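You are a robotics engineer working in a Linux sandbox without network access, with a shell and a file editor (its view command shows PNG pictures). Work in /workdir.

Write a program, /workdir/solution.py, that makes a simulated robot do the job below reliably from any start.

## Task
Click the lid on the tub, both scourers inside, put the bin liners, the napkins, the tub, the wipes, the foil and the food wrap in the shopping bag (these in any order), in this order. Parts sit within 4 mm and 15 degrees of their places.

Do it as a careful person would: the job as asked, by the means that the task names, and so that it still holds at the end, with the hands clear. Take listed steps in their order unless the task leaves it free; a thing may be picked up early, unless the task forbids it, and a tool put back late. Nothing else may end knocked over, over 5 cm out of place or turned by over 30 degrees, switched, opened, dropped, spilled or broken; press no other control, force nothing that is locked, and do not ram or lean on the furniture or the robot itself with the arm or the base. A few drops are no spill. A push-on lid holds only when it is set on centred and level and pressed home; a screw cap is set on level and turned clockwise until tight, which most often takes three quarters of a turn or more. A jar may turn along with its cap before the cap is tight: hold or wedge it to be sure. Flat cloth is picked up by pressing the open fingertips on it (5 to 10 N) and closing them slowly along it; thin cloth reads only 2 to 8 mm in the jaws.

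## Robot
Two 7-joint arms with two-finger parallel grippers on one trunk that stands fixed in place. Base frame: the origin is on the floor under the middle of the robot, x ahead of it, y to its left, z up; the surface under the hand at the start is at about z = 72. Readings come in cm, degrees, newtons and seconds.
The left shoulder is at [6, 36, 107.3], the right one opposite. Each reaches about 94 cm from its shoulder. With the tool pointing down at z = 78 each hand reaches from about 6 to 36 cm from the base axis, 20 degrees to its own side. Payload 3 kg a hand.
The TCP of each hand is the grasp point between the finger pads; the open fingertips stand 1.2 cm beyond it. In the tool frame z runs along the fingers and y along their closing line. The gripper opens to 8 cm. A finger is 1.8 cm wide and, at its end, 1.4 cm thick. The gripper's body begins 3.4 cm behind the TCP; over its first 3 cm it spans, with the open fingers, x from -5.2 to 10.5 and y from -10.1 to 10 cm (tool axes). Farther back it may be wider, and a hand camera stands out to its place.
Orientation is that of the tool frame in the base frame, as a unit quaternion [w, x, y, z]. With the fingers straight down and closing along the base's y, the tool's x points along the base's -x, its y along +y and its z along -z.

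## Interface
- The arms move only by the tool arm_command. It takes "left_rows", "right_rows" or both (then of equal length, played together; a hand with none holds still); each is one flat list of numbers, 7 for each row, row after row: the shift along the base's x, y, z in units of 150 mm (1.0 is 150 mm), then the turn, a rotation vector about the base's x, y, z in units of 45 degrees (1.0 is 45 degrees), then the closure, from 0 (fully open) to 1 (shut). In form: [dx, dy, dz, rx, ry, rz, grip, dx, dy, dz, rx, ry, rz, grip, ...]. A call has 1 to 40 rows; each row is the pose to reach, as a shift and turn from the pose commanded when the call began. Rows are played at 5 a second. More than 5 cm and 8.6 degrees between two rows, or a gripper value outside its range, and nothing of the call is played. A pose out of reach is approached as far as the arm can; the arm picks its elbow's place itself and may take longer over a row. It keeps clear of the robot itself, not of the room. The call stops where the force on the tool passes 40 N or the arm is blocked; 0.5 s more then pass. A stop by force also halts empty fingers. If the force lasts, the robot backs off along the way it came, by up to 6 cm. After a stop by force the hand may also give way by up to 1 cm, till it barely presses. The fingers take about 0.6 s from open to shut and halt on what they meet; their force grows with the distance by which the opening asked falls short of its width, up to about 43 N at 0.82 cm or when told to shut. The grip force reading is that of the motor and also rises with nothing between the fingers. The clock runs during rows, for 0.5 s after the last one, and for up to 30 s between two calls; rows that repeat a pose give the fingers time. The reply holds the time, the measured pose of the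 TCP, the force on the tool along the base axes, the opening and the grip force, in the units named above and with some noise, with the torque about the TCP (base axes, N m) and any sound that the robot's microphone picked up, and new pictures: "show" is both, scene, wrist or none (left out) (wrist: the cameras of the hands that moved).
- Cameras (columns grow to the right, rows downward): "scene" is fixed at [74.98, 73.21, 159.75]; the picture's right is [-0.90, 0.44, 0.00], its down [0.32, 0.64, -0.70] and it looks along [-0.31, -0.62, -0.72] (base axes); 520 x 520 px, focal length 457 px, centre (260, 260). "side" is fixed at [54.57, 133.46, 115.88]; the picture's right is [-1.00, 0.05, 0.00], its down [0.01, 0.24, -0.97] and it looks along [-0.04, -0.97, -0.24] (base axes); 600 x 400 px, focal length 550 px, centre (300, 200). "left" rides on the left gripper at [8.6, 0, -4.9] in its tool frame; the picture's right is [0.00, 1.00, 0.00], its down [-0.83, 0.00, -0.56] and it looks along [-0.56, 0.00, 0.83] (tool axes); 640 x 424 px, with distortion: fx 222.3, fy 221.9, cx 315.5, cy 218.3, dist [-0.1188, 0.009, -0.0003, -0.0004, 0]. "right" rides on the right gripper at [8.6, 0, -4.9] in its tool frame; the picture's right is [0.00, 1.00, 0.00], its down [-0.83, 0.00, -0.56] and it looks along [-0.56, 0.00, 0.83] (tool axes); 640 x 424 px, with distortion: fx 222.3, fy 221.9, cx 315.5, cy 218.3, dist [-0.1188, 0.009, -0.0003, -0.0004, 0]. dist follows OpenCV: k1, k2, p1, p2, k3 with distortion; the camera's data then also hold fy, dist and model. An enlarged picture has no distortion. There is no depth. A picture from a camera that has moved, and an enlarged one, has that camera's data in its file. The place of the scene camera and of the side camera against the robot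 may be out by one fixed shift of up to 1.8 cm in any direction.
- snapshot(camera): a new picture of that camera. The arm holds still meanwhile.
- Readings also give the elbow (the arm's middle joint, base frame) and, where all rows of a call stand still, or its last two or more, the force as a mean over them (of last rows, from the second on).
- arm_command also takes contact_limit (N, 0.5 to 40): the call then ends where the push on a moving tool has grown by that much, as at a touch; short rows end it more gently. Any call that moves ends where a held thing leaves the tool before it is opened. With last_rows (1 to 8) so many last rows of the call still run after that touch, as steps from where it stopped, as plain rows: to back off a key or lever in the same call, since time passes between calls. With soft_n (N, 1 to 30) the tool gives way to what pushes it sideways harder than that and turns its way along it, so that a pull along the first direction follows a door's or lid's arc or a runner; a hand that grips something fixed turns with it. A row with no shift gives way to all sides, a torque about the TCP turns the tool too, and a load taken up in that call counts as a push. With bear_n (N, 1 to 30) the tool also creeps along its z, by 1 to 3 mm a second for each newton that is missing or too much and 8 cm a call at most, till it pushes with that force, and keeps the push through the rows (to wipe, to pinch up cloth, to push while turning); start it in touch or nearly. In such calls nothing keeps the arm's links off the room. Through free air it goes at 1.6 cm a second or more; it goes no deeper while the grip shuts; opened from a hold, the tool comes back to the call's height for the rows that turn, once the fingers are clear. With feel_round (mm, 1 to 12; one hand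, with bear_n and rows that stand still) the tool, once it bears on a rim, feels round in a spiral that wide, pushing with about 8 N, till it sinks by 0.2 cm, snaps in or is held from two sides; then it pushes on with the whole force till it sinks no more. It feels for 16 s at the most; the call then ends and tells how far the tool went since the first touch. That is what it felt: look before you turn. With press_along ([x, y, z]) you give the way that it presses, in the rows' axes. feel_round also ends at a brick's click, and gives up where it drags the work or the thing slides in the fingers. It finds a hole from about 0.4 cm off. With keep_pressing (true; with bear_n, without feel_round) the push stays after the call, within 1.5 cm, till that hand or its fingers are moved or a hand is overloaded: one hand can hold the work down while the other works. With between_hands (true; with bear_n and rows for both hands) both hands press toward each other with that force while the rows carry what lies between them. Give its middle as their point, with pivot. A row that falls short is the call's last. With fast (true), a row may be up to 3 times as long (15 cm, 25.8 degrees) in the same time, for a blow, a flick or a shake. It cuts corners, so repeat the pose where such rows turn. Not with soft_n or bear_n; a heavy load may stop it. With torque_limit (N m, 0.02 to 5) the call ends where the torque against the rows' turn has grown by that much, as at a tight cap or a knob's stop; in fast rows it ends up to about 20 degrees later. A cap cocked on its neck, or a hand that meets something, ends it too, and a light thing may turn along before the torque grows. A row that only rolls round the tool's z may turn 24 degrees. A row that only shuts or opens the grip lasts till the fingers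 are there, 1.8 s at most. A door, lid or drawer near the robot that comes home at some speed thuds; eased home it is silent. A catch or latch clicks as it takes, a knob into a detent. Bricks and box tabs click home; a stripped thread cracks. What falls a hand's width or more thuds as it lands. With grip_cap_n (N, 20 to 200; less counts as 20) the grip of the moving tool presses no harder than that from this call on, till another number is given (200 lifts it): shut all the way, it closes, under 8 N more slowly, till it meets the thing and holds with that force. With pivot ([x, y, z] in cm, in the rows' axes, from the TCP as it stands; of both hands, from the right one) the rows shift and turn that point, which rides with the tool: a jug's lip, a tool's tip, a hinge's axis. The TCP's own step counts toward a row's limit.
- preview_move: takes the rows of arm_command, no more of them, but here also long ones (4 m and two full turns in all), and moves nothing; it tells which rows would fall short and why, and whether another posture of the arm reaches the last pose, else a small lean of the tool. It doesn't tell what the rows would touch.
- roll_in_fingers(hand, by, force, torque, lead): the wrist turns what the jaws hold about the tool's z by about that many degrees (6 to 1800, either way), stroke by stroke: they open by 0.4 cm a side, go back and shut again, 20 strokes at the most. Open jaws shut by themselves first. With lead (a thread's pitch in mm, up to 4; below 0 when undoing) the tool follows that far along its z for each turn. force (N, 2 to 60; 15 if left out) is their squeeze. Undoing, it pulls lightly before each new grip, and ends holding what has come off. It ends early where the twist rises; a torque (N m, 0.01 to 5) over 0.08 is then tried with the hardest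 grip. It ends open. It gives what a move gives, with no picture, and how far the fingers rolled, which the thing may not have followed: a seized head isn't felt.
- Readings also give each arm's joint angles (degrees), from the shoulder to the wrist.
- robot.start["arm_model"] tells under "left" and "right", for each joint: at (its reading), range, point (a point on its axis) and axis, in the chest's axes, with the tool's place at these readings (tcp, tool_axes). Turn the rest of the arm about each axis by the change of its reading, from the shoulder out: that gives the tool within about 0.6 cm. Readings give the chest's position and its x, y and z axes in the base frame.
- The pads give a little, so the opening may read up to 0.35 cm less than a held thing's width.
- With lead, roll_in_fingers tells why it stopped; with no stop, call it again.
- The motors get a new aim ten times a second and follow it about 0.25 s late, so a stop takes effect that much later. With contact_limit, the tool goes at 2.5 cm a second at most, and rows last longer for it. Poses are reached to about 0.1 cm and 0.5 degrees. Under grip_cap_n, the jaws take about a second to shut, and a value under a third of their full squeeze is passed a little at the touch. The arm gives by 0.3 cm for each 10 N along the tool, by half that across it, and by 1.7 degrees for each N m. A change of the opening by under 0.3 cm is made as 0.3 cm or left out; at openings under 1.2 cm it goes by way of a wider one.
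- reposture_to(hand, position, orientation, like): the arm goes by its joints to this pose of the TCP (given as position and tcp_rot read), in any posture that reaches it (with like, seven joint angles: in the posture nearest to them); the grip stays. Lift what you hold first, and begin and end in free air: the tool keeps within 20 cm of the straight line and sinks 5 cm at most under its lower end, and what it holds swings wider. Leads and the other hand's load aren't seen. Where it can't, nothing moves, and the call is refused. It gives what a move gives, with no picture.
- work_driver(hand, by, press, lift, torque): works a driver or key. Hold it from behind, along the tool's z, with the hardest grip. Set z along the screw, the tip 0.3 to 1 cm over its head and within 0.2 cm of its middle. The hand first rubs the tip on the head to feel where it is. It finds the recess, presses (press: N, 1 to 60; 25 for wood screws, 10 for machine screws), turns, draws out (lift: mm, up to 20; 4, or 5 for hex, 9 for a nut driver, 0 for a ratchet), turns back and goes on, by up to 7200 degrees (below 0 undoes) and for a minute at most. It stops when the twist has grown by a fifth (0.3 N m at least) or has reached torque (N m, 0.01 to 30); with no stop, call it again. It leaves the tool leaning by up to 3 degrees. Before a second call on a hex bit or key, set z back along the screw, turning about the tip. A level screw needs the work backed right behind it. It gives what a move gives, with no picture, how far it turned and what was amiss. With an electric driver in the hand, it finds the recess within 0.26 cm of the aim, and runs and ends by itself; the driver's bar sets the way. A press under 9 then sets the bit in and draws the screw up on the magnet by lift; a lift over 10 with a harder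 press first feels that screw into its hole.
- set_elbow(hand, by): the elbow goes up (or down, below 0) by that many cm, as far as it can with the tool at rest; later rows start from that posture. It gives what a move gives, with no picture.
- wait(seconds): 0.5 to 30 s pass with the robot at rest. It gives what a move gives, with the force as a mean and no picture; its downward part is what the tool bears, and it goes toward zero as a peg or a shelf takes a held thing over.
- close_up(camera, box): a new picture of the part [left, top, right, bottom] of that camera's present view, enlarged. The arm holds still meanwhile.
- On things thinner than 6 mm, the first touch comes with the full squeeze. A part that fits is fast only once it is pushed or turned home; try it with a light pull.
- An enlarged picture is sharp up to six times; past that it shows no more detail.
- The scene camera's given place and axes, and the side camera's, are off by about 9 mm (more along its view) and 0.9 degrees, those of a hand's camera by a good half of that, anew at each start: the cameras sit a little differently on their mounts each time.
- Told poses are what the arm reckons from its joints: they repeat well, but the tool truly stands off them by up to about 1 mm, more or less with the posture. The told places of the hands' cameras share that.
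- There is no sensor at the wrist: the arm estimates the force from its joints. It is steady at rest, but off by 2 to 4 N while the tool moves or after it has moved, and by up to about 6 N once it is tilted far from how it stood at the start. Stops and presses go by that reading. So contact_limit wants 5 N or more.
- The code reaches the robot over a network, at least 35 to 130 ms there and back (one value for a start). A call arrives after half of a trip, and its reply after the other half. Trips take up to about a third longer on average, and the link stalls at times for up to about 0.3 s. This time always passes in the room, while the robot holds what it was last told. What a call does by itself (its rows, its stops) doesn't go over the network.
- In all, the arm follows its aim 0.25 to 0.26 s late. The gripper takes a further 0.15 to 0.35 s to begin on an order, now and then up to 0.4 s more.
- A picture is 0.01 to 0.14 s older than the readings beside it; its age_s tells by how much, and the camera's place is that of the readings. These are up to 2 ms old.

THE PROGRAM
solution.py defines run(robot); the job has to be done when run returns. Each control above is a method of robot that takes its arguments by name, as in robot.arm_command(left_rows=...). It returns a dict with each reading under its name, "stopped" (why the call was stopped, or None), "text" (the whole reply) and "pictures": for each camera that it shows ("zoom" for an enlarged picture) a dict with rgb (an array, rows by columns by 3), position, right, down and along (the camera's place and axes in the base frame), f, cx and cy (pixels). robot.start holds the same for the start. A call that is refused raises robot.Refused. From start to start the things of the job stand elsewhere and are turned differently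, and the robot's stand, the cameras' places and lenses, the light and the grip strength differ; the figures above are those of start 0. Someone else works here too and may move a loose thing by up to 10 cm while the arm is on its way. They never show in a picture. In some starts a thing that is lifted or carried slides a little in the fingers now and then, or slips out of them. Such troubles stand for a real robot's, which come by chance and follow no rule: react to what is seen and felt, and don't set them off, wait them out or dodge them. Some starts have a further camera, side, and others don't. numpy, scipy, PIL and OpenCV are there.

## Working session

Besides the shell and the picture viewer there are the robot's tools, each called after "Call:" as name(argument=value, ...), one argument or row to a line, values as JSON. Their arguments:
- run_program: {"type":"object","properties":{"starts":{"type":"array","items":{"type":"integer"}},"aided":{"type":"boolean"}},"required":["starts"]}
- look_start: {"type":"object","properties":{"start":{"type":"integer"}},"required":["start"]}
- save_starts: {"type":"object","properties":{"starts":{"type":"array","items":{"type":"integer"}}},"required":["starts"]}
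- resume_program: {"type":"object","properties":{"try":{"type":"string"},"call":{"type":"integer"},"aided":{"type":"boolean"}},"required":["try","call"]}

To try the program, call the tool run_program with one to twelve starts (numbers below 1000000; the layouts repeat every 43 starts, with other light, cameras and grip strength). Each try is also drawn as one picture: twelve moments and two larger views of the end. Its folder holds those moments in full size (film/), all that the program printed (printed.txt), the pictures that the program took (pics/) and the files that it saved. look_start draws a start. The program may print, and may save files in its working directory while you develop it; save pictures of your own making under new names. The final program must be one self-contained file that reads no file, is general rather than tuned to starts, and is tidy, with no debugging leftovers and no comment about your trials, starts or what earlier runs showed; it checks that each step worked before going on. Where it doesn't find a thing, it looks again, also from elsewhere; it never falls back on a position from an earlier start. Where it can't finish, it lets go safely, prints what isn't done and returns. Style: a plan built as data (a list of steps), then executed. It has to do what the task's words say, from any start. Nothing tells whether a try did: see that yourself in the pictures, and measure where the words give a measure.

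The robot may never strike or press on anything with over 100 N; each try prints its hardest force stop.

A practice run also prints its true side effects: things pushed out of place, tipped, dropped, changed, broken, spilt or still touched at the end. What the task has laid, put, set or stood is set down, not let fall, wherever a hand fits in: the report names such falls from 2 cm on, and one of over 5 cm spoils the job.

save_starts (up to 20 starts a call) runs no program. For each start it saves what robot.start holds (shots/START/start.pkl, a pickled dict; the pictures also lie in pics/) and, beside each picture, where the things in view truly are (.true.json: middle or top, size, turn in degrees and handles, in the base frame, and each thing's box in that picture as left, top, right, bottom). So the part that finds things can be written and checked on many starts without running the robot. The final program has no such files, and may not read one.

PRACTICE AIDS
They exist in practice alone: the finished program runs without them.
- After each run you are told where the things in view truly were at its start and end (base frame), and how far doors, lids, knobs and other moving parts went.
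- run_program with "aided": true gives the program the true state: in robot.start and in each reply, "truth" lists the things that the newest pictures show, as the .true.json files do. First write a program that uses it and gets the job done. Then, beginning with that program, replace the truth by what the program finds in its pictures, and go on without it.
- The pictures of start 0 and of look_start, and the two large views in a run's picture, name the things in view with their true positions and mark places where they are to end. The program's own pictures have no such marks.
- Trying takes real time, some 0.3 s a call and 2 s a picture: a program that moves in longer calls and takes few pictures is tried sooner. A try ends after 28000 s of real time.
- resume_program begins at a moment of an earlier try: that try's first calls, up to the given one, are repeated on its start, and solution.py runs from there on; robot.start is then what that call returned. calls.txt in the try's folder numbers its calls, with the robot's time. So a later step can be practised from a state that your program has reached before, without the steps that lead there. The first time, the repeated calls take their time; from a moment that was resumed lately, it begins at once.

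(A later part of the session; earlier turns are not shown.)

View /tmp/a.png

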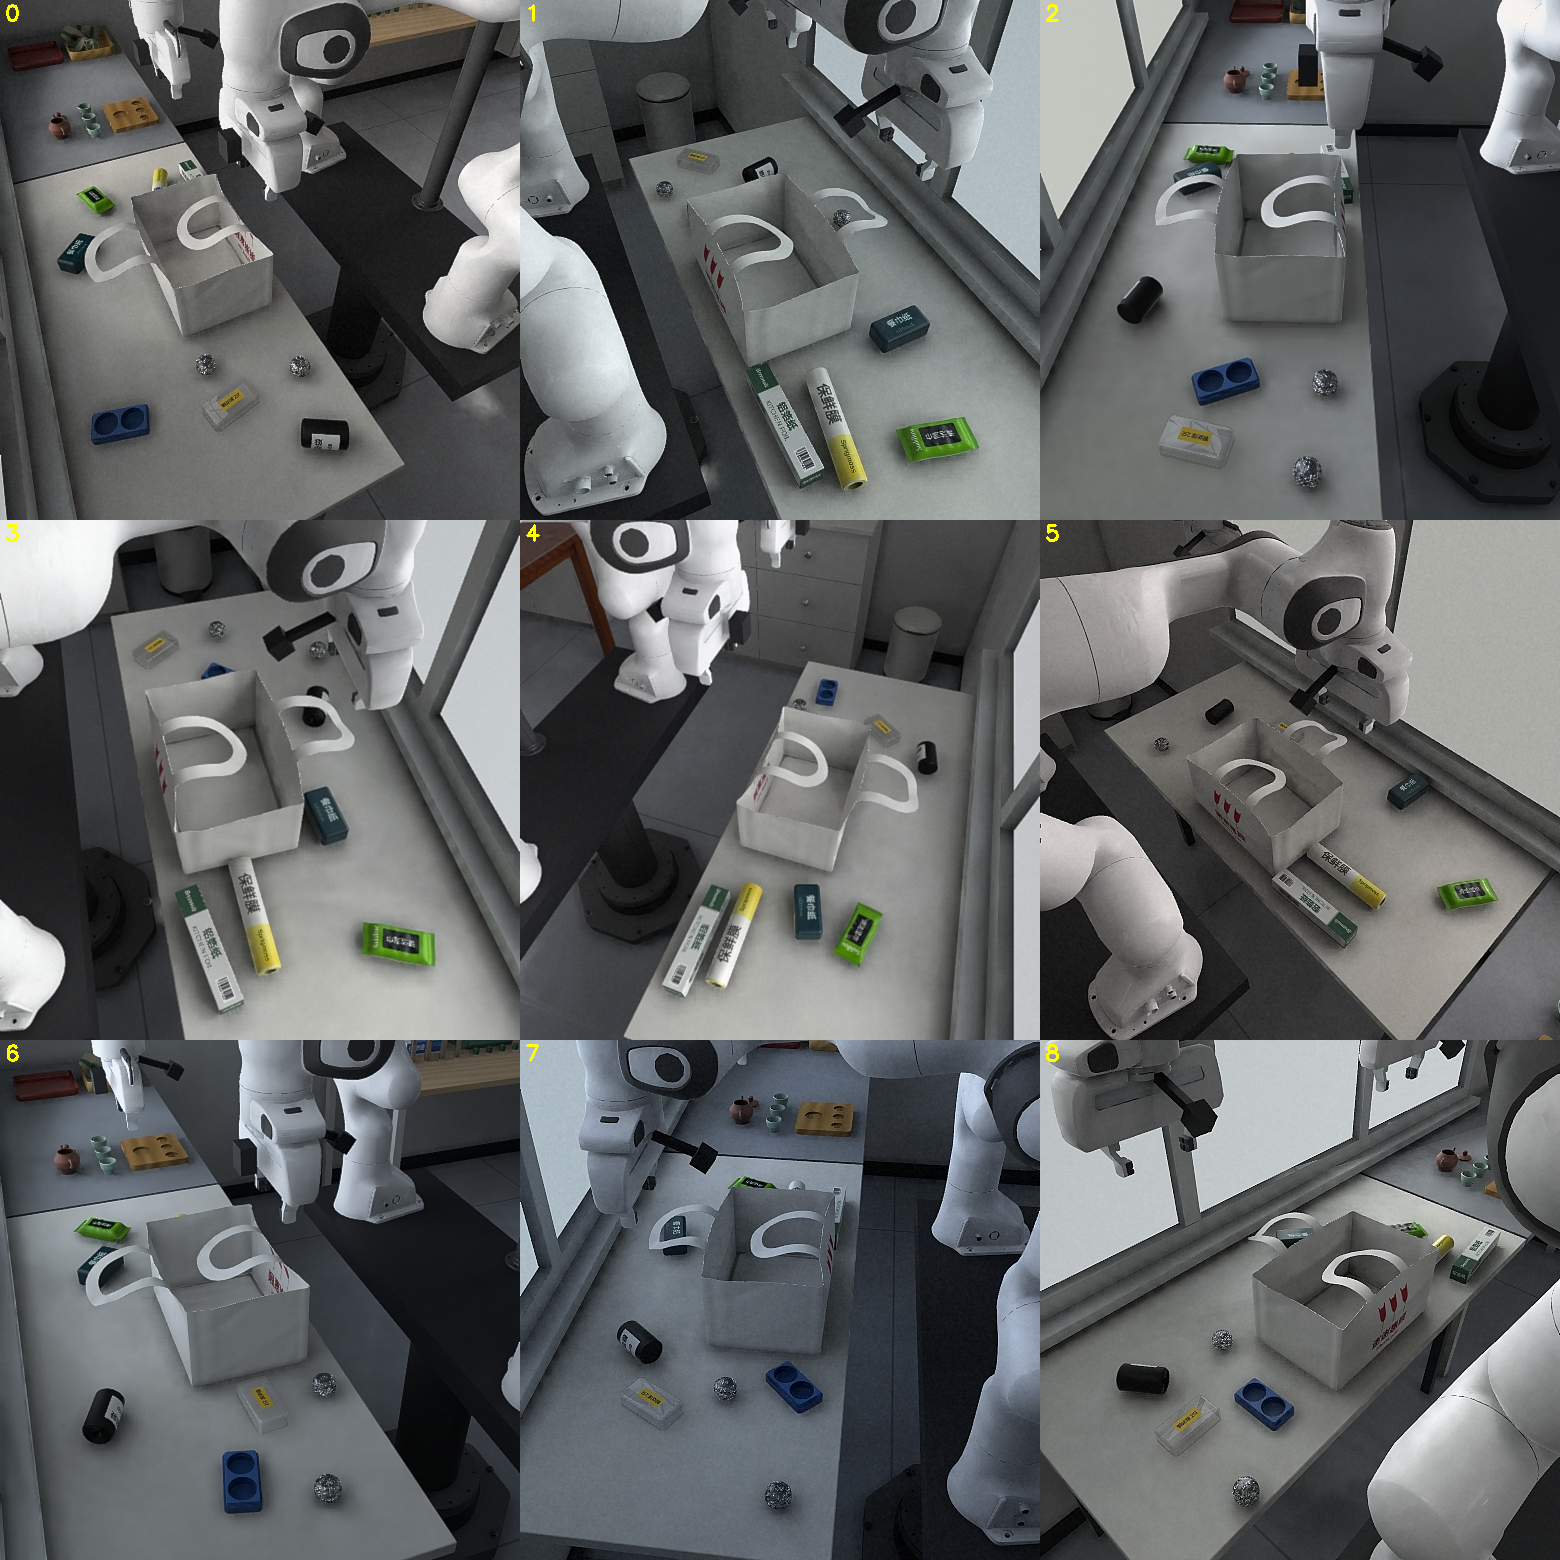

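View /tmp/b.png

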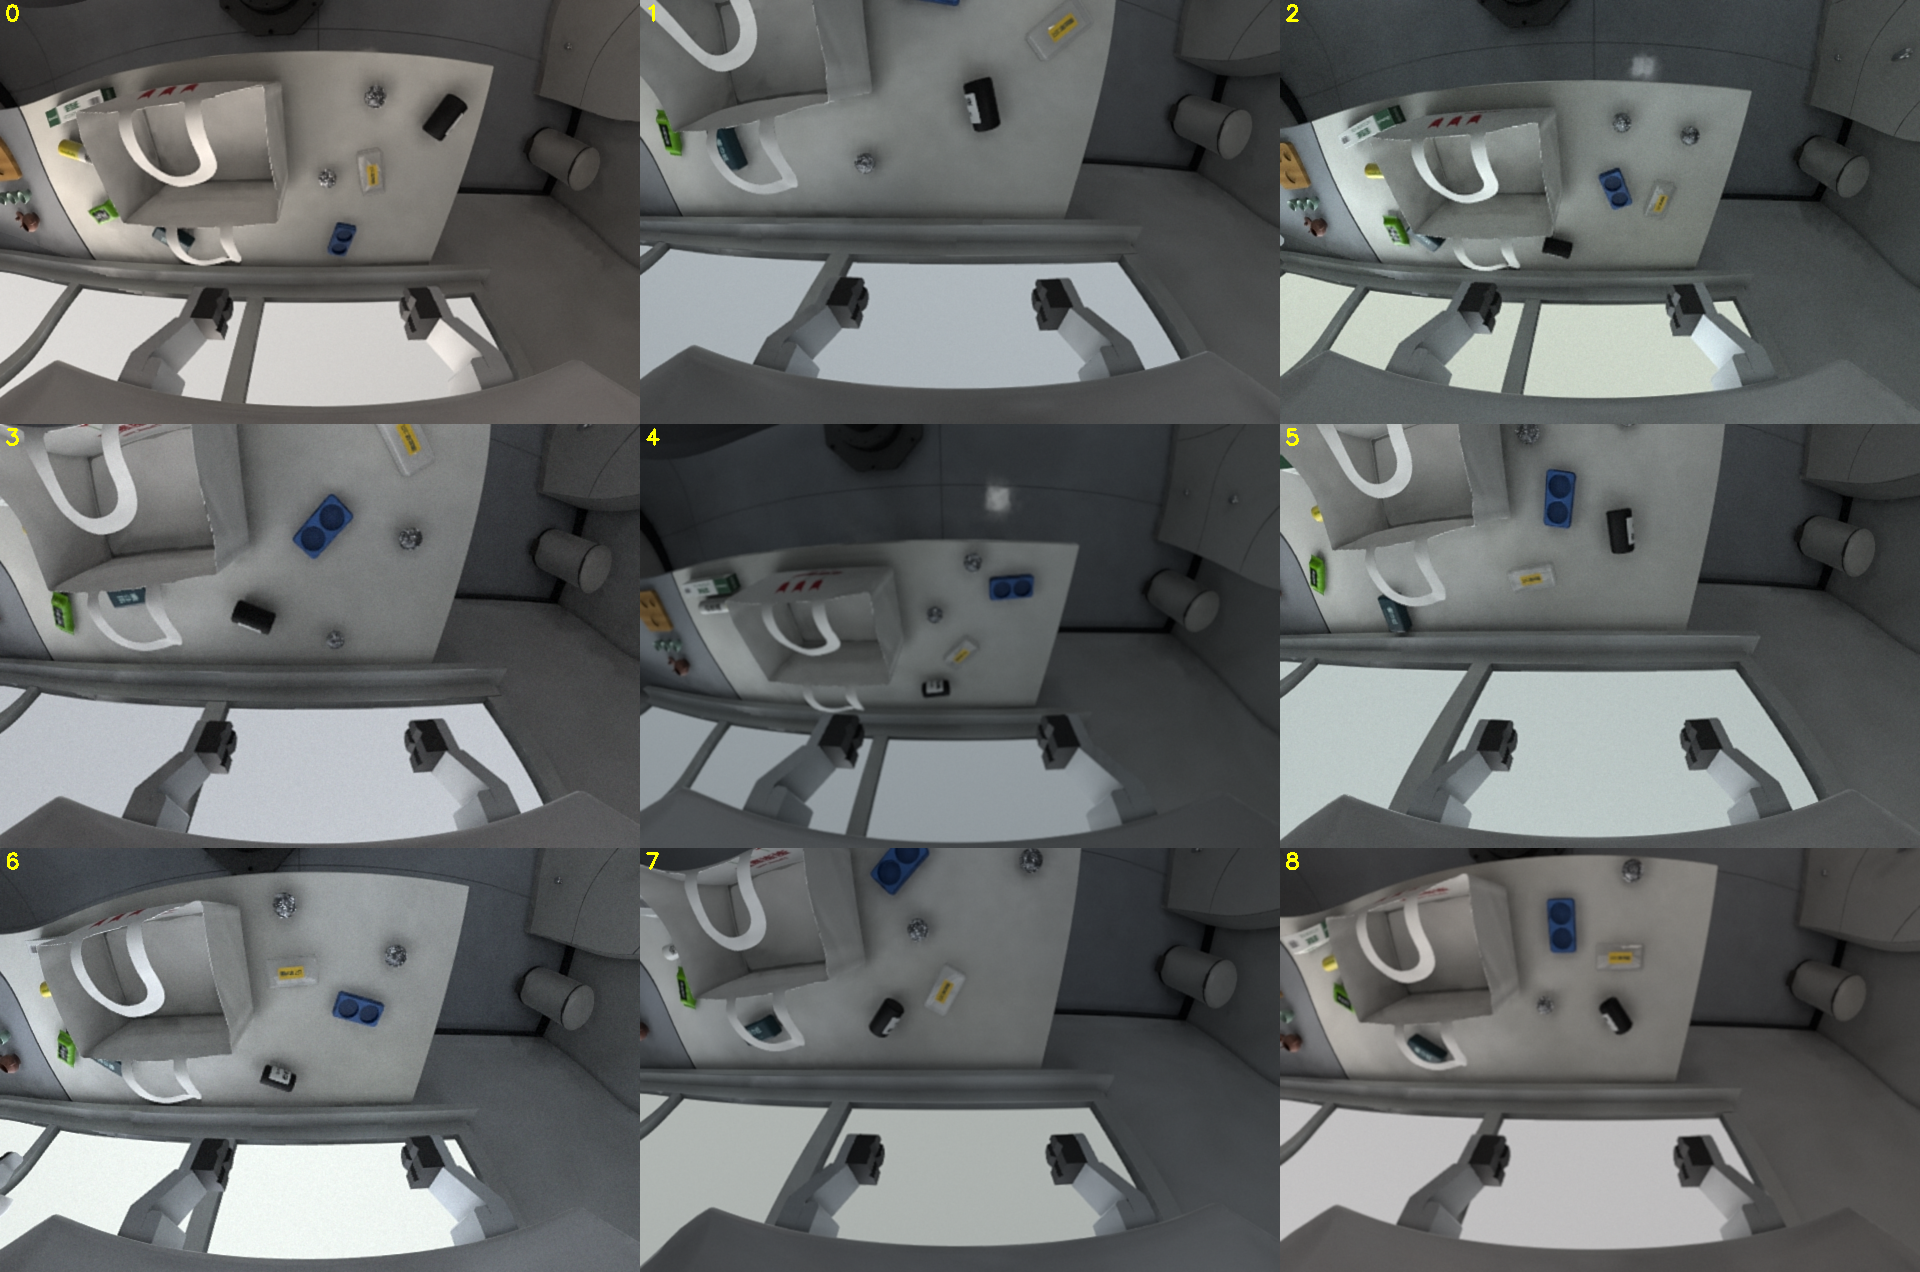

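```bash
cd /workdir; cat > dev/truths.py <<'E'
import json,glob,pickle,os
import numpy as np
def truth(s):
    T={}
    for c in ['scene','left','right','side']:
        try: d=json.load(open(f'/workdir/shots/{s}/pics/000_{c}.true.json'))
        except: continue
        for t in d['things']:
            k=t['name']+(str(t['centre']) if 'scour' in t['name'] else '')
            T[k]=t
    return list(T.values())
if __name__=='__main__':
  for s in range(30):
    T=truth(s)
    st=pickle.load(open(f'shots/{s}/start.pkl','rb'))
    b=[t for t in T if t['name']=='shopping bag'][0]
    o=np.array(b['centre'][:2])-[2.4,-4]
    print(s,'side' in st['pictures'],o.round(1),b['centre'][2],b['top_z'],' '.join(f"{t['name'][:5].strip() if t['name']!='tub lid' else 'lid'}({t['centre'][0]-o[0]:.0f},{t['centre'][1]-o[1]:.0f},{t['yaw']:.0f})" for t in sorted(T,key=lambda t:t['name']) if 'yaw' in t), len(T), set((t['name'],tuple(t['size'])) for t in T if 'size' in t)-set((t['name'],tuple(t['size'])) for t in truth(0) if 'size' in t))
E
python3 dev/truths.py
```

```text
0 True [50.  0.] 79.2 90.0 bin l(-3,45,151) foil(-10,-36,93) food(3,-37,159) napki(29,-23,-133) steel(11,22,110) steel(-7,31,65) tub(30,26,-14) lid(10,32,-167) wipes(20,-44,-162) 10 set()
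1 True [ 40. -10.] 79.2 90.0 bin l(15,33,106) foil(-8,-34,-88) food(-0,-38,171) napki(21,-25,3) steel(-10,37,105) steel(27,9,5) tub(-4,23,-100) lid(2,45,-46) wipes(14,-47,76) 10 set()
2 True [60. 10.] 79.2 90.0 bin l(29,10,162) foil(-9,-36,-80) food(3,-32,176) napki(25,-33,36) steel(-4,42,-117) steel(-6,27,-57) tub(10,26,23) lid(13,38,-12) wipes(24,-44,-95) 10 set()
3 True [45. -5.] 79.2 90.0 bin l(27,12,-115) foil(-8,-35,-81) food(1,-31,-180) napki(20,-16,-85) steel(11,42,162) steel(33,29,59) tub(9,26,-43) lid(-5,39,-147) wipes(24,-43,65) 10 set()
4 True [60. 10.] 79.2 90.0 bin l(29,21,-171) foil(-9,-44,-91) food(-2,-40,1) napki(10,-32,-71) steel(-10,31,81) steel(3,22,46) tub(-4,41,-84) lid(15,28,140) wipes(22,-32,168) 10 set()
5 True [ 45. -15.] 79.2 90.0 bin l(16,36,100) foil(-8,-32,95) food(3,-32,-176) napki(34,-26,-5) steel(-5,36,-36) steel(-3,18,129) tub(10,23,171) lid(26,16,-81) wipes(20,-54,-122) 10 set()
6 True [50.  0.] 79.2 90.0 bin l(29,16,157) foil(-8,-32,-100) food(1,-34,179) napki(22,-30,-130) steel(-0,42,87) steel(-9,21,-34) tub(11,36,-105) lid(3,21,94) wipes(19,-47,-128) 10 set()
7 True [45. -5.] 79.2 90.0 bin l(25,15,49) foil(-8,-34,-92) food(1,-36,2) napki(27,-21,104) steel(-6,46,142) steel(7,24,-32) tub(-5,22,133) lid(19,29,-30) wipes(12,-45,-111) 10 set()
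8 True [45.  5.] 79.2 90.0 bin l(19,36,-56) foil(-9,-45,-85) food(-1,-34,-177) napki(29,-19,51) steel(16,18,29) steel(-12,38,-146) tub(-1,24,-180) lid(5,36,-89) wipes(11,-42,-34) 10 set()
9 True [60. 10.] 79.2 90.0 bin l(2,45,70) foil(2,-29,1) food(8,-51,98) napki(29,-24,-95) steel(-10,25,117) steel(13,25,67) tub(-1,25,86) lid(19,14,144) wipes(7,-40,85) 10 set()
10 True [40. 40.] 79.2 90.0 bin l(22,38,129) foil(-8,-36,-91) food(4,-39,-1) napki(26,-33,78) steel(11,33,163) steel(1,17,24) tub(-1,26,-15) lid(23,8,69) wipes(14,-33,171) 10 set()
11 True [ 40. -10.] 79.2 90.0 bin l(12,18,161) foil(-8,-47,85) food(0,-33,169) napki(18,-18,-96) steel(-2,44,-141) steel(-6,35,-17) tub(-4,26,-168) lid(21,36,-79) wipes(30,-39,159) 10 set()
12 True [60.  0.] 79.2 90.0 bin l(20,18,107) foil(-7,-41,-95) food(0,-41,-174) napki(25,-24,144) steel(-9,34,61) steel(-8,20,50) tub(9,23,-108) lid(4,38,-130) wipes(24,-51,31) 10 set()
13 True [50.  0.] 79.2 90.0 bin l(25,20,-157) foil(-8,-40,-93) food(2,-40,-167) napki(18,-33,-118) steel(-8,16,20) steel(6,40,-85) tub(6,20,-29) lid(-5,34,-9) wipes(15,-49,130) 10 set()
14 True [50.  0.] 79.2 90.0 bin l(-2,22,-2) foil(-7,-40,-81) food(1,-38,-180) napki(22,-22,-153) steel(-1,32,-153) steel(-10,16,147) tub(20,9,56) lid(19,25,-34) wipes(19,-40,156) 10 set()
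15 True [60.  0.] 79.2 90.0 bin l(2,20,-36) foil(-9,-36,-97) food(-0,-32,178) napki(25,-22,40) steel(15,24,7) steel(-9,22,28) tub(8,36,-47) lid(-5,36,0) wipes(31,-38,77) 10 set()
16 True [ 45.1 -25. ] 79.2 90.0 bin l(1,17,-85) foil(-8,-45,-77) food(1,-35,178) napki(14,-27,38) steel(28,22,98) steel(10,19,-105) tub(9,34,-77) lid(-4,37,-25) wipes(12,-42,-67) 10 set()
17 True [ 40. -40.] 79.2 90.0 bin l(21,28,-65) foil(-8,-43,90) food(-2,-33,-178) napki(20,-19,86) steel(-9,19,47) steel(-3,30,-94) tub(2,17,10) lid(16,39,-158) wipes(16,-48,146) 10 set()
18 True [45.  5.] 79.2 90.0 bin l(3,45,-109) foil(-5,-37,-84) food(4,-32,7) napki(22,-18,151) steel(1,35,-108) steel(2,19,115) tub(16,33,3) lid(23,11,-17) wipes(18,-45,-93) 10 set()
19 True [55.  5.] 79.2 90.0 bin l(31,28,126) foil(-2,-39,75) food(24,-47,26) napki(25,-23,35) steel(-1,24,88) steel(-9,21,134) tub(13,22,23) lid(2,35,141) wipes(8,-44,1) 10 set()
20 True [40.  0.] 79.2 90.0 bin l(28,15,36) foil(-6,-40,-95) food(1,-36,179) napki(23,-22,-98) steel(9,36,-24) steel(-6,35,113) tub(12,21,18) lid(-9,22,-104) wipes(9,-49,-176) 10 set()
21 True [45.  5.] 79.2 90.0 bin l(23,25,-114) foil(-6,-35,-87) food(0,-33,179) napki(28,-20,-153) steel(-7,31,53) steel(2,17,-112) tub(18,10,81) lid(6,37,-163) wipes(10,-48,-175) 10 set()
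22 True [40.  0.] 79.2 90.0 bin l(23,13,153) foil(-8,-41,94) food(2,-39,179) napki(13,-24,8) steel(17,30,-77) steel(-8,35,72) tub(-4,22,-102) lid(8,27,-110) wipes(27,-41,-176) 10 set()
23 True [45. -5.] 79.2 90.0 bin l(24,6,-28) foil(-9,-32,-92) food(-1,-36,-172) napki(18,-27,-144) steel(-12,35,38) steel(0,31,-34) tub(16,19,13) lid(17,37,-145) wipes(16,-48,-8) 10 set()
24 True [50.  0.] 79.2 90.0 bin l(25,16,-142) foil(-7,-33,-89) food(1,-36,176) napki(22,-29,126) steel(17,27,-32) steel(-14,17,-53) tub(6,23,-16) lid(10,45,52) wipes(34,-37,168) 10 set()
25 True [45.  5.] 79.2 90.0 bin l(20,36,13) foil(-7,-39,-97) food(6,-33,170) napki(28,-26,73) steel(10,39,-59) steel(-3,30,-22) tub(8,26,177) lid(29,9,97) wipes(14,-53,83) 10 set()
26 True [ 60. -10.] 79.2 90.0 bin l(22,37,168) foil(-7,-37,87) food(1,-39,178) napki(24,-24,35) steel(-8,18,-42) steel(18,20,57) tub(5,22,31) lid(4,38,179) wipes(18,-44,61) 10 set()
27 True [ 45.1 -25. ] 79.2 90.0 bin l(34,14,-62) foil(-8,-38,85) food(0,-38,-176) napki(34,-15,33) steel(18,27,56) steel(-10,31,170) tub(3,17,-165) lid(-0,34,79) wipes(14,-41,95) 10 set()
28 True [45.  5.] 79.2 90.0 bin l(6,42,30) foil(-9,-32,-87) food(-0,-39,176) napki(21,-20,-171) steel(18,39,170) steel(-0,17,40) tub(19,19,80) lid(2,28,-4) wipes(18,-42,-36) 10 set()
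29 True [50. 10.] 79.2 90.0 bin l(-5,37,144) foil(-9,-32,79) food(2,-37,-178) napki(12,-36,-128) steel(11,38,-36) steel(1,18,-69) tub(26,26,65) lid(21,8,-80) wipes(14,-52,85) 10 set()
```

```bash
cd /workdir; cat > dev/base0.py <<'E'
import numpy as np, cv2, pickle, time
from scipy.spatial.transform import Rotation as Rot

def quat_R(q): return Rot.from_quat([q[1],q[2],q[3],q[0]]).as_matrix()
def R_quat(R):
    q=Rot.from_matrix(R).as_quat(); return [q[3],q[0],q[1],q[2]]
DOWN=np.diag([-1.,1,-1])
def rz(a): return Rot.from_euler('z',a,degrees=True).as_matrix()
def rv(v): return Rot.from_rotvec(np.array(v,float),degrees=True).as_matrix()
def down(yaw): return rz(yaw)@DOWN
class B:
    def __init__(s,robot):
        s.r=robot; s.last=robot.start; s.g={h:(0. if robot.start[h+'_grip_width']>7.8 else 1.) for h in('left','right')}; s.n=0
    def pose(s,h): return np.array(s.last[h+'_position'],float),quat_R(s.last[h+'_tcp_rot'])
    def rows(s,h,wps,g,step=4.5,ang=8.):
        p0,R0=s.pose(h); rows=[]; p,R=p0,R0
        for (q,Q) in wps:
            q=p if q is None else np.array(q,float); Q=R if Q is None else Q
            w=Rot.from_matrix(Q@R.T).as_rotvec(degrees=True)
            n=max(1,int(np.ceil(max(np.linalg.norm(q-p)/step,np.linalg.norm(w)/ang))))
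            for i in range(1,n+1):
                pi=p+(q-p)*i/n; Ri=rv(w*i/n)@R
                rows.append([*((pi-p0)/15),*(Rot.from_matrix(Ri@R0.T).as_rotvec(degrees=True)/45),g])
            p,R=q,Q
        return rows
    def move(s,h,p=None,R=None,g=None,step=4.5,ang=8.,hold=1,**k):
        if g is not None: s.g[h]=g
        rows=s.rows(h,[(p,R)],s.g[h],step,ang)
        rows+= [rows[-1]]*hold
        if len(rows)>40:
            s.last=s.r.arm_command(**{h+'_rows':[float(x) for r in rows[:36] for x in r]},**k)
            if not s.last['stopped']: return s.move(h,p,R,g,step,ang,hold,**k)
        else:
            s.last=s.r.arm_command(**{h+'_rows':[float(x) for r in rows for x in r]},**k)
        s.rep(h,p); return s.last
    def rep(s,h,p=None):
        l=s.last
        extra=[x for x in l['text'].split('\n') if not x.startswith(('left_','right_','time','chest'))]
        print(f"t={l['time']} {h} to {None if p is None else np.round(p,1)} at {l[h+'_position']} F{l[h+'_contact_force']} w{l[h+'_grip_width']} ff{l[h+'_finger_force']} stop={l['stopped']}",[e[:200] for e in extra if not e.startswith('truth')])
    def snap(s,cam,box=None):
        r=s.r.snapshot(camera=cam) if box is None else s.r.close_up(camera=cam,box=[int(b) for b in box])
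        return r
E
cat > dev/e1.py <<'E'
def run(robot):
    b=B(robot)
    T={t['name']:t for t in robot.start['truth']} if isinstance(robot.start['truth'],list) else robot.start['truth']
    print(str(robot.start['truth'])[:300])
    h='left'
    for nm in ['tub','tub lid','steel scourer']:
        c=np.array(T[nm]['centre'])
        b.move(h,[c[0],c[1],100],down(0))
        b.move(h,[c[0]-3,c[1],84],down(0))
        r=b.snap(h); 
        r=b.snap(h,[230,130,410,310]); print(r.keys(), {k:v for k,v in r['pictures']['zoom'].items() if k!='rgb'}, r['pictures']['zoom']['rgb'].shape); print(r['text'])
        b.move(h,[c[0],c[1],100],down(0))
    b.move(h,[48,40,115],down(0))
    h='right'
    c=np.array(T['shopping bag']['centre'])
    b.move(h,[c[0]+3,c[1],110],rv([0,25,0])@down(0))
    r=b.snap(h); r=b.snap(h,[100,0,540,300])
    r=b.snap('side',[150,120,400,300]); r=b.snap('scene',[100,180,420,420])
E
cat dev/base0.py dev/e1.py > solution.py
```

```text
(no output)
```

Call:
run_program(
  starts=[8],
  aided=true,
)

```text
start 8: the program ran to its end; ended at 21 s after 21 calls; force stops 0; side effects: none; picture: runs/003_start8/film.png
truly, at the start (base frame, cm): tub middle [43.8, 28.5, 73.0], turned -180.0 degrees; steel scourer middle [61.2, 23.3, 73.7], turned 29.0 degrees; steel scourer middle [33.4, 42.9, 73.7], turned -146.0 degrees; tub lid middle [50.0, 41.0, 73.4], turned -89.0 degrees; bin liners middle [63.7, 40.8, 74.6], turned -56.0 degrees; shopping bag middle [47.4, 1.0, 79.2]; napkins middle [73.8, -14.0, 74.1], turned 51.0 degrees; wipes middle [55.9, -36.6, 73.6], turned -34.0 degrees; foil middle [36.2, -40.2, 74.1], turned -85.0 degrees; food wrap middle [43.9, -29.5, 74.1], turned -177.0 degrees
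truly, at the end (base frame, cm): tub middle [43.8, 28.5, 73.0], turned -180.0 degrees; steel scourer middle [61.2, 23.3, 73.7], turned 29.0 degrees; steel scourer middle [33.4, 42.9, 73.7], turned -146.0 degrees; tub lid middle [50.0, 41.0, 73.4], turned -89.0 degrees; bin liners middle [63.7, 40.8, 74.6], turned -56.0 degrees; shopping bag middle [47.4, 1.0, 79.2]; napkins middle [73.8, -14.0, 74.1], turned 51.0 degrees; wipes middle [55.9, -36.6, 73.6], turned -34.0 degrees; foil middle [36.2, -40.2, 74.1], turned -85.0 degrees; food wrap middle [43.9, -29.5, 74.1], turned -177.0 degrees
_s': 0.112} (422, 640, 3)
2.24 times; it has an f, cx and cy of its own
t=5.4 left to [ 43.8  28.5 100. ] at [43.79, 28.47, 99.97] F[-0.6, -1.7, 0.7] w8.0 ff0.0 stop=None ["left joints allow a turn about the tool's z of: [260.0, -150.0]"]
t=7.0 left to [ 50.  41. 100.] at [50.02, 40.99, 100.0] F[-0.9, -1.0, 1.2] w8.0 ff0.1 stop=None ["left joints allow a turn about the tool's z of: [210.0, -130.0]"]
t=8.6 left to [47. 41. 84.] at [46.98, 41.0, 84.0] F[-0.6, -0.7, 1.2] w8.0 ff0.1 stop=None ["left joints allow a turn about the tool's z of: [200.0, -130.0]"]
dict_keys(['stopped', 'text', '2.24 times; it has an f, cx and cy of its own', 'truth', 'pictures']) {'position': array([38.44, 41.02, 88.71]), 'right': array([-0.0027,  1.    ,  0.0031]), 'down': array([8.259e-01, 5.000e-04, 5.639e-01]), 'along': array([ 0.5639,  0.0041, -0.8259]), 'f': 497.7, 'cx': 308.7, 'cy': 206.8, 'age_s': 0.117} (422, 640, 3)
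2.24 times; it has an f, cx and cy of its own
t=10.4 left to [ 50.  41. 100.] at [49.93, 41.01, 99.99] F[-0.4, -0.9, 1.6] w8.0 ff0.1 stop=None ["left joints allow a turn about the tool's z of: [210.0, -130.0]"]
t=12.0 left to [ 33.4  42.9 100. ] at [33.51, 42.9, 100.01] F[0.0, -1.2, 0.8] w8.0 ff0.1 stop=None ["left joints allow a turn about the tool's z of: [250.0, -180.0]"]
t=15.2 left to [30.4 42.9 84. ] at [31.03, 42.97, 86.63] F[-0.4, -1.6, 1.2] w8.0 ff0.0 stop=None ['left hand out of reach, approached as far as the arm can: row 4 (row 4: joint 4 at its end (1 is at the shoulder); short by 2.7 cm and 0.0 degrees)', "left joints allow a turn about the tool's z of: [140.0, -180.0]"]
dict_keys(['stopped', 'text', '2.24 times; it has an f, cx and cy of its own', 'truth', 'pictures']) {'position': array([22.48, 42.97, 91.36]), 'right': array([-3.7e-03,  1.0e+00,  8.0e-04]), 'down': array([0.8271, 0.0026, 0.562 ]), 'along': array([ 0.562 ,  0.0026, -0.8271]), 'f': 497.7, 'cx': 308.7, 'cy': 206.8, 'age_s': 0.126} (422, 640, 3)
2.24 times; it has an f, cx and cy of its own
t=17.0 left to [ 33.4  42.9 100. ] at [33.37, 42.91, 100.01] F[-0.5, -0.5, 0.1] w8.0 ff0.1 stop=None ["left joints allow a turn about the tool's z of: [250.0, -180.0]"]
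t=18.8 left to [ 48  40 115] at [48.03, 39.96, 115.04] F[-0.2, -0.9, 0.8] w8.0 ff0.0 stop=None ["left joints allow a turn about the tool's z of: [190.0, -180.0]"]
t=20.4 right to [ 50.4   1.  110. ] at [50.32, 1.0, 109.98] F[-0.2, 2.3, -0.2] w8.0 ff0.0 stop=None ["right joints allow a turn about the tool's z of: [80.0, -250.0]"]
```

```bash
cd /workdir; ls runs/003_start8 runs/003_start8/pics | tr '\n' ' '; head -c 1500 runs/003_start8/printed.txt; cat runs/003_start8/calls.txt | cut -c1-150 | head; cat > dev/m.py <<'E'
import cv2,numpy as np,sys
# m.py out ncols scale files...
out=sys.argv[1]; n=int(sys.argv[2]); sc=float(sys.argv[3])
ims=[cv2.imread(f) for f in sys.argv[4:]]
H=max(i.shape[0] for i in ims); W=max(i.shape[1] for i in ims)
L=[]
for f,i in zip(sys.argv[4:],ims):
    c=np.zeros((H,W,3),np.uint8); c[:i.shape[0],:i.shape[1]]=i
    c=cv2.resize(c,None,fx=sc,fy=sc,interpolation=cv2.INTER_AREA if sc<1 else cv2.INTER_CUBIC)
    cv2.putText(c,f.split('/')[-1][:-4],(3,14),0,0.5,(0,255,255),1); L.append(c)
while len(L)%n: L.append(L[0]*0)
cv2.imwrite(out,np.vstack([np.hstack(L[i:i+n]) for i in range(0,len(L),n)]))
E
```

```text
runs/003_start8: calls.txt film film.png pics printed.txt solution.py  runs/003_start8/pics: 000_left.json 000_left.png 000_right.json 000_right.png 000_scene.json 000_scene.png 000_side.json 000_side.png 003_left.json 003_left.png 004_zoom.json 004_zoom.png 009_left.json 009_left.png 010_zoom.json 010_zoom.png 015_left.json 015_left.png 016_zoom.json 016_zoom.png 021_right.json 021_right.png 022_zoom.json 022_zoom.png 023_zoom.json 023_zoom.png 024_zoom.json 024_zoom.png [{'name': 'tub', 'centre': [43.8, 28.5, 73.0], 'size': [10.8, 5.8, 2.1], 'yaw': -180.0, 'tilt': 0, 'foot_top_z': [72.0, 74.1]}, {'name': 'steel scourer', 'centre': [61.2,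 23.3, 73.7], 'size': [4.2, 4.2, 3.4], 'yaw': 29.0, 'tilt': 0, 'foot_top_z': [72.0, 75.4]}, {'name': 'steel scourer', 'centre': [3
t=2.0 left to [ 43.8  28.5 100. ] at [43.79, 28.52, 100.01] F[-0.3, 0.4, 1.4] w8.0 ff0.1 stop=None ["left joints allow a turn about the tool's z of: [260.0, -150.0]"]
t=3.6 left to [40.8 28.5 84. ] at [40.83, 28.5, 84.0] F[-0.5, -0.8, 2.1] w8.0 ff0.2 stop=None ["left joints allow a turn about the tool's z of: [220.0, -100.0]"]
dict_keys(['stopped', 'text', '2.24 times; it has an f, cx and cy of its own', 'truth', 'pictures']) {'position': array([32.28, 28.52, 88.73]), 'right': array([-0.0026,  1.    ,  0.0011]), 'down': array([0.8275, 0.0016, 0.5615]), 'along': array([ 0.5615,  0.0024, -0.8275]), 'f': 497.7, 'cx': 308.7, 'cy': 206.8, 'age_s': 0.112} (422, 640, 3)
2.24 times; it has an f, cx and cy of its own
t=5.4 left to [ 43.8  28.5 100. ] at [43.79, 28.47, 99.97] F[-0.6, -1.7, 0.7] w8.0 ff0.0 stop=None ["left joints allow a turn about the tool's z of: [260.0, -150.0]"]
t=7.0 left to [ 50.  41. 100.] at [50.02, 40.99, 100.0] F[-0.9, -1.0, 1.2] w8.0 ff0.1 stop=None ["left joints allow a turn about the tool's z of: [210.0, -130.0]"]
t=8.6 left to [47. 41. 84.] at [46.98, 41.0, 84.0] F[-0.6, -0.7, 1.2] w8.0 ff0.1 stop=None ["left joints allow a turn about the tool's z of: [200.0, -1 2.0 s arm_command
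2 3.6 s arm_command
3 3.7 s snapshot
4 3.8 s close_up
5 5.4 s arm_command
6 7.0 s arm_command
7 8.6 s arm_command
8 8.7 s snapshot
9 8.8 s close_up
10 10.4 s arm_command
```

```bash
cd /workdir/runs/003_start8/pics; python3 ../../../dev/m.py /tmp/a.png 3 1 003_left.png 004_zoom.png 010_zoom.png 016_zoom.png 021_right.png 022_zoom.png 023_zoom.png 024_zoom.png
```

```text
(no output)
```

View /tmp/a.png

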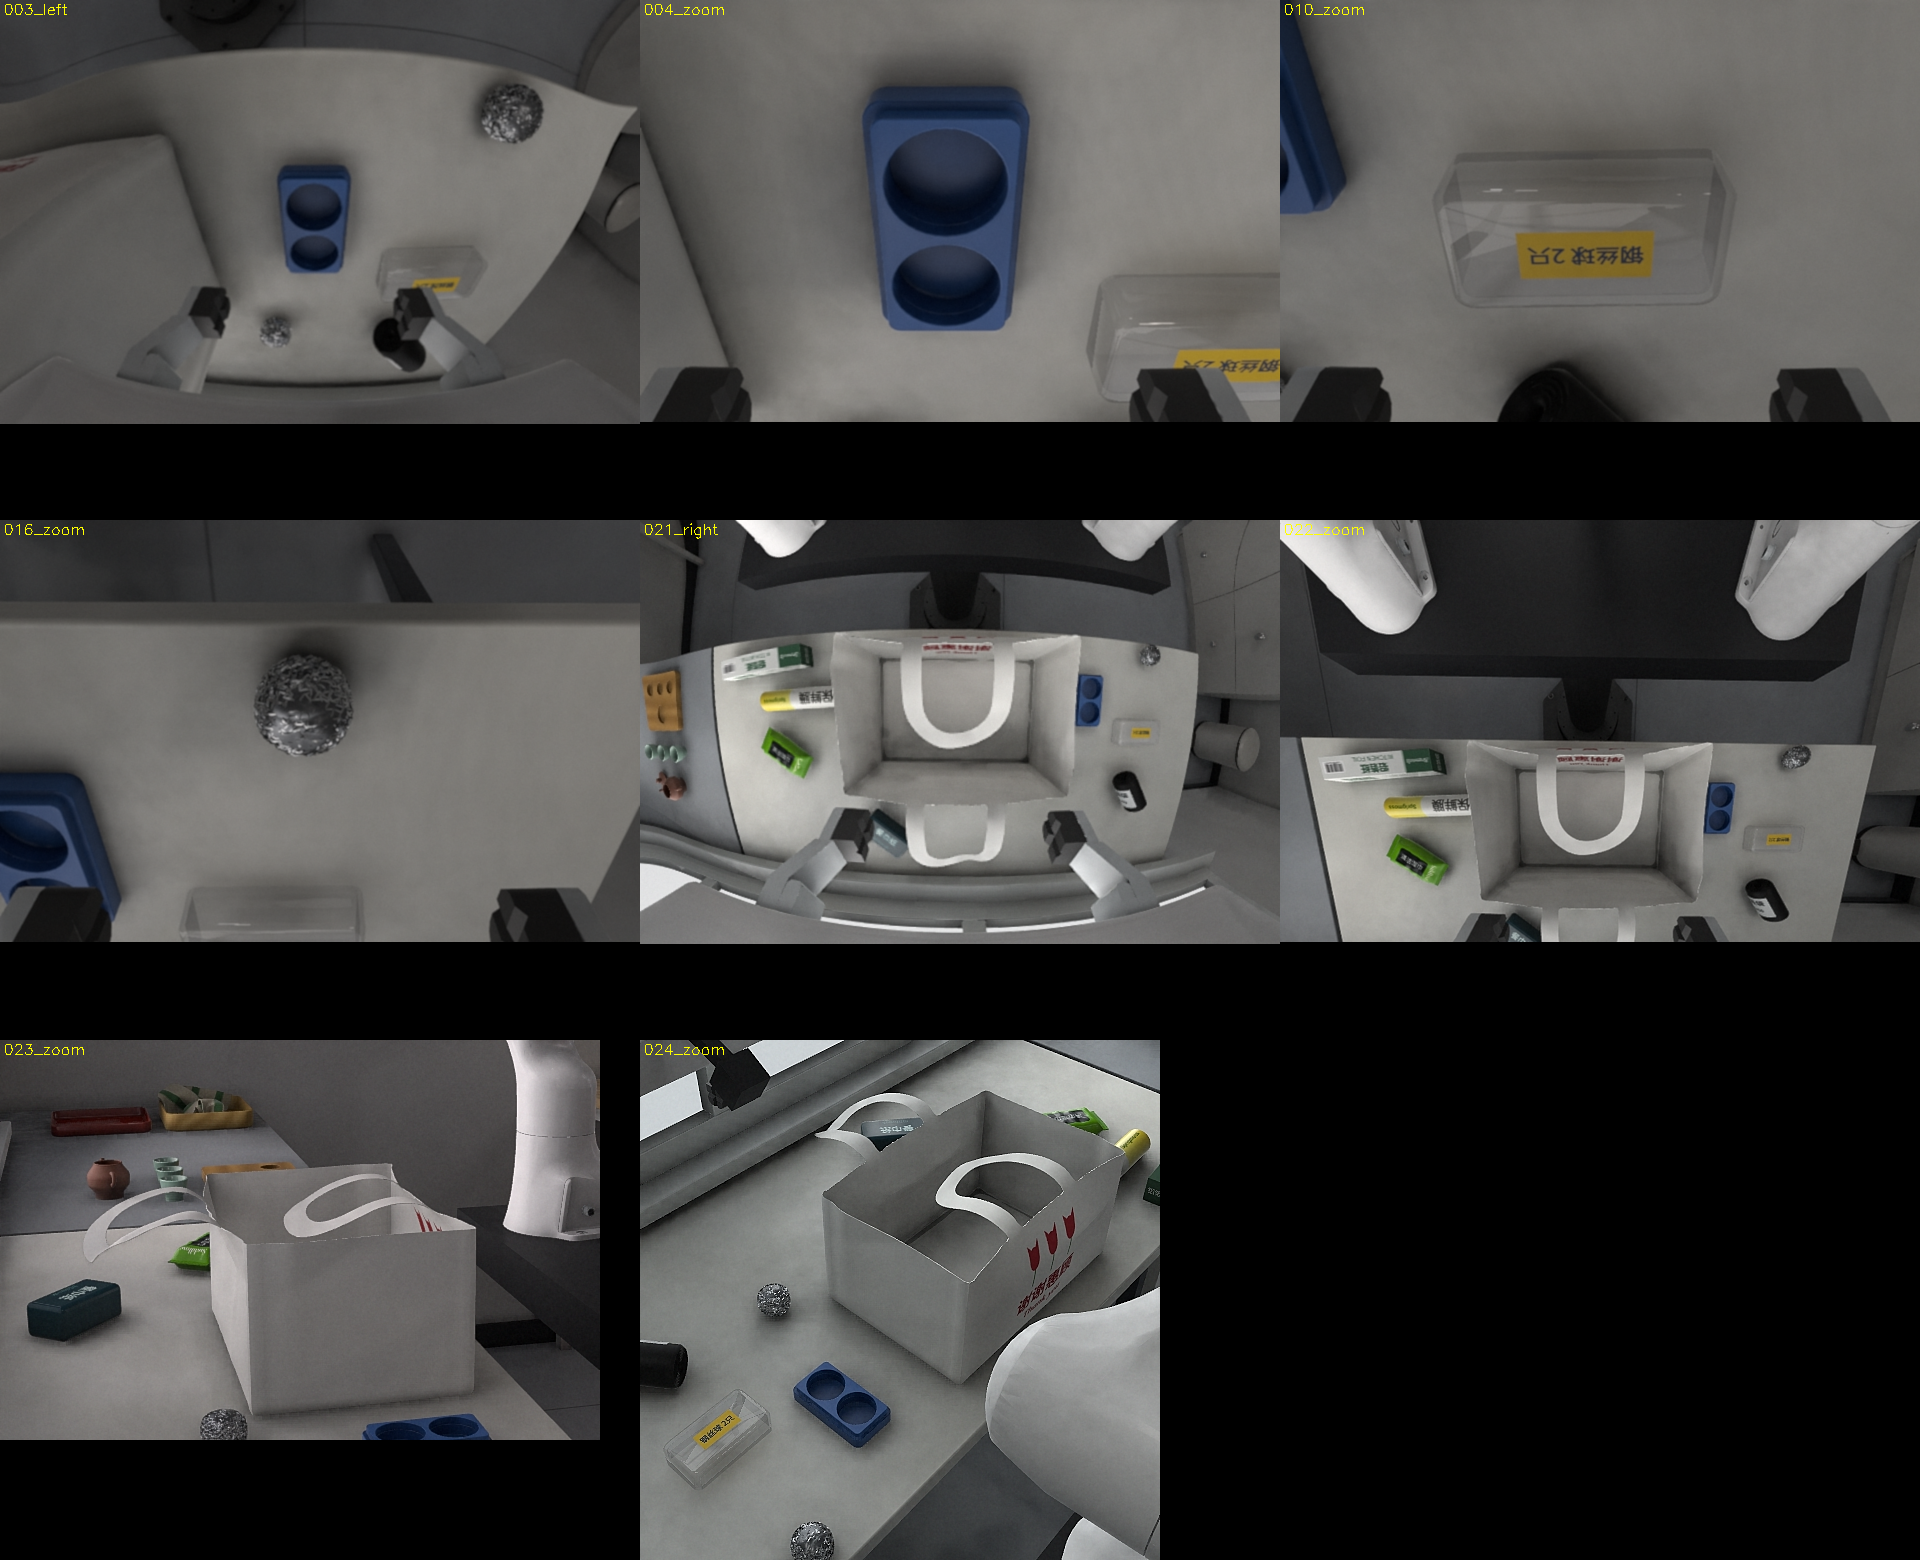

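```bash
cd /workdir; cat > dev/cam.py <<'E'
import json,numpy as np,cv2
def load(f):
    d=json.load(open(f+'.json')); d['rgb']=cv2.imread(f+'.png')[...,::-1].copy(); return d
def ray(d,u,v):
    x=np.array([[[(u-d['cx'])/d['f'],(v-d['cy'])/d.get('fy',d['f'])]]],float)
    if 'dist' in d: x=cv2.undistortPointsIter(x,np.eye(3),np.array(d['dist'],float),None,None,(3,50,1e-9))
    x=x.ravel(); r=np.array(d['right'])*x[0]+np.array(d['down'])*x[1]+np.array(d['along'])
    return np.array(d['position']),r/np.linalg.norm(r)
def atz(d,u,v,z):
    o,r=ray(d,u,v); return (o+r*(z-o[2])/r[2]).round(2)
def tri(*a):
    A=np.zeros((3,3));b=np.zeros(3)
    for d,u,v in a:
        o,r=ray(d,u,v); M=np.eye(3)-np.outer(r,r); A+=M;b+=M@o
    return np.linalg.solve(A,b).round(2)
E
cd runs/003_start8/pics; PYTHONPATH=/workdir/dev python3 -c "
from cam import *
t=load('022_zoom'); s=load('023_zoom'); c=load('024_zoom'); 
print('floor',[atz(t,u-1280,v-520,72) for u,v in [(1520,772),(1662,773),(1658,866),(1522,864)]])
print('rim near-left',tri((t,1712-1280,744-520),(s,475,1230-1040),(c,970-640,1283-1040)))
print('rim far-left',tri((t,1699-1280,901-520),(s,248,1244-1040),(c,823-640,1196-1040)))
print('rim far-right',tri((t,1482-1280,899-520),(s,205,1174-1040),(c,986-640,1091-1040)))
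print('rim near-right',tri((t,1467-1280,742-520),(s,391,1164-1040),(c,1124-640,1152-1040)))
print('handle tip',tri((t,1590-1280,854-520),(s,284,1222-1040),(c,936-640,1196-1040)))
print('handle',[atz(t,u-1280,v-520,89) for u,v in [(1537,790),(1551,790),(1630,790),(1643,790),(1590,841),(1590,854)]])
print('table',[atz(t,u-1280,v-520,72) for u,v in [(1303,738),(1874,746),(1833,940),(1338,940)]])
z=load('004_zoom')
print('tub',[atz(z,u-640,v,74.1) for u,v in [(946,129),(946,236),(883,182),(1008,182),(946,245),(946,325),(946,331),(946,109),(871,125),(1021,125)]])
print('tub',[atz(z,u-640,v,73.5) for u,v in [(946,100),(863,125),(1029,125)]])
z=load('010_zoom')
print('lid',[atz(z,u-1280,v,74.9) for u,v in [(1515,234),(1655,231),(1651,276),(1521,279)]])
"; python3 /workdir/dev/m.py /tmp/a.png 2 1.5 004_zoom.png 010_zoom.png
```

```text
Traceback (most recent call last):
  File "<string>", line 2, in <module>
    from cam import *
  File "/workdir/dev/cam.py", line 1, in <module>
    import json,numpy as np,cv2
ModuleNotFoundError: No module named 'cv2'
```

```bash
cd /workdir; cd runs/003_start8/pics; python3 -c "
import sys; sys.path.insert(0,'/workdir/dev')
from cam import *
t=load('022_zoom'); s=load('023_zoom'); c=load('024_zoom'); 
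print('floor',[atz(t,u-1280,v-520,72) for u,v in [(1520,772),(1662,773),(1658,866),(1522,864)]])
print('rim near-left',tri((t,1712-1280,744-520),(s,475,1230-1040),(c,970-640,1283-1040)))
print('rim far-left',tri((t,1699-1280,901-520),(s,248,1244-1040),(c,823-640,1196-1040)))
print('rim far-right',tri((t,1482-1280,899-520),(s,205,1174-1040),(c,986-640,1091-1040)))
print('rim near-right',tri((t,1467-1280,742-520),(s,391,1164-1040),(c,1124-640,1152-1040)))
print('handle tip',tri((t,1590-1280,854-520),(s,284,1222-1040),(c,936-640,1196-1040)))
print('handle',[atz(t,u-1280,v-520,89) for u,v in [(1537,790),(1551,790),(1630,790),(1643,790),(1590,841),(1590,854)]])
print('table',[atz(t,u-1280,v-520,72) for u,v in [(1303,738),(1874,746),(1833,940),(1338,940)]])
z=load('004_zoom')
print('tub',[atz(z,u-640,v,74.1) for u,v in [(946,129),(946,236),(883,182),(1008,182),(946,245),(946,325),(946,331),(946,109),(871,125),(1021,125)]])
print('tub',[atz(z,u-640,v,73.5) for u,v in [(946,100),(863,125),(1029,125)]])
z=load('010_zoom')
print('lid',[atz(z,u-1280,v,74.9) for u,v in [(1515,234),(1655,231),(1651,276),(1521,279)]])
" | sed 's/array//g'
```

```text
floor [([ 36.26, -13.49,  72.  ]), ([36.47, 16.74, 72.  ]), ([56.89, 17.  , 72.  ]), ([ 56.39, -14.12,  72.  ])]
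rim near-left [36.04 16.75 90.24]
rim far-left [57.64 16.92 90.31]
rim far-right [ 57.71 -14.57  90.24]
rim near-right [ 35.98 -14.26  90.57]
handle tip [51.5   2.18 87.03]
handle [([41.68, -5.99, 89.  ]), ([41.68, -4.09, 89.  ]), ([41.69,  6.65, 89.  ]), ([41.69,  8.43, 89.  ]), ([48.69,  1.22, 89.  ]), ([50.57,  1.22, 89.  ])]
table [([ 29.52, -58.02,  72.  ]), ([31.06, 60.85, 72.  ]), ([75.56, 60.79, 72.  ]), ([ 75.33, -59.79,  72.  ])]
tub [([39.19, 28.47, 74.1 ]), ([43.51, 28.47, 74.1 ]), ([41.18, 26.3 , 74.1 ]), ([41.17, 30.6 , 74.1 ]), ([43.94, 28.47, 74.1 ]), ([48.26, 28.46, 74.1 ]), ([48.63, 28.46, 74.1 ]), ([38.5 , 28.47, 74.1 ]), ([39.05, 26.07, 74.1 ]), ([39.04, 30.87, 74.1 ])]
tub [([38.45, 28.47, 73.5 ]), ([39.33, 25.7 , 73.5 ]), ([39.32, 31.23, 73.5 ])]
lid [([49.02, 38.52, 74.9 ]), ([48.89, 43.4 , 74.9 ]), ([50.98, 43.41, 74.9 ]), ([51.13, 38.57, 74.9 ])]
```

```bash
cd /workdir; cat > dev/e2.py <<'E'
def run(robot):
    b=B(robot)
    def bag():
        r=b.snap('scene',[180,130,460,410]); 
        print([ (t['centre'],t['corners'],t['top_z']) for t in r['truth'] if t['name']=='shopping bag'])
    b.move('left',[48,40,115],down(0))
    h='right'
    b.move(h,[49.5,1,100],down(0))
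    for z in [88,83,78,74.5]:
        b.move(h,[49.5,1,z],down(0),step=1.5); bag()
    b.snap(h)
    for z in [84,92,104]:
        b.move(h,[49.5,1,z],down(0),step=1.5); bag()
    b.move(h,[49.5,1,110],down(0),step=1.5); bag()
E
cat dev/base0.py dev/e2.py > solution.py
```

```text
(no output)
```

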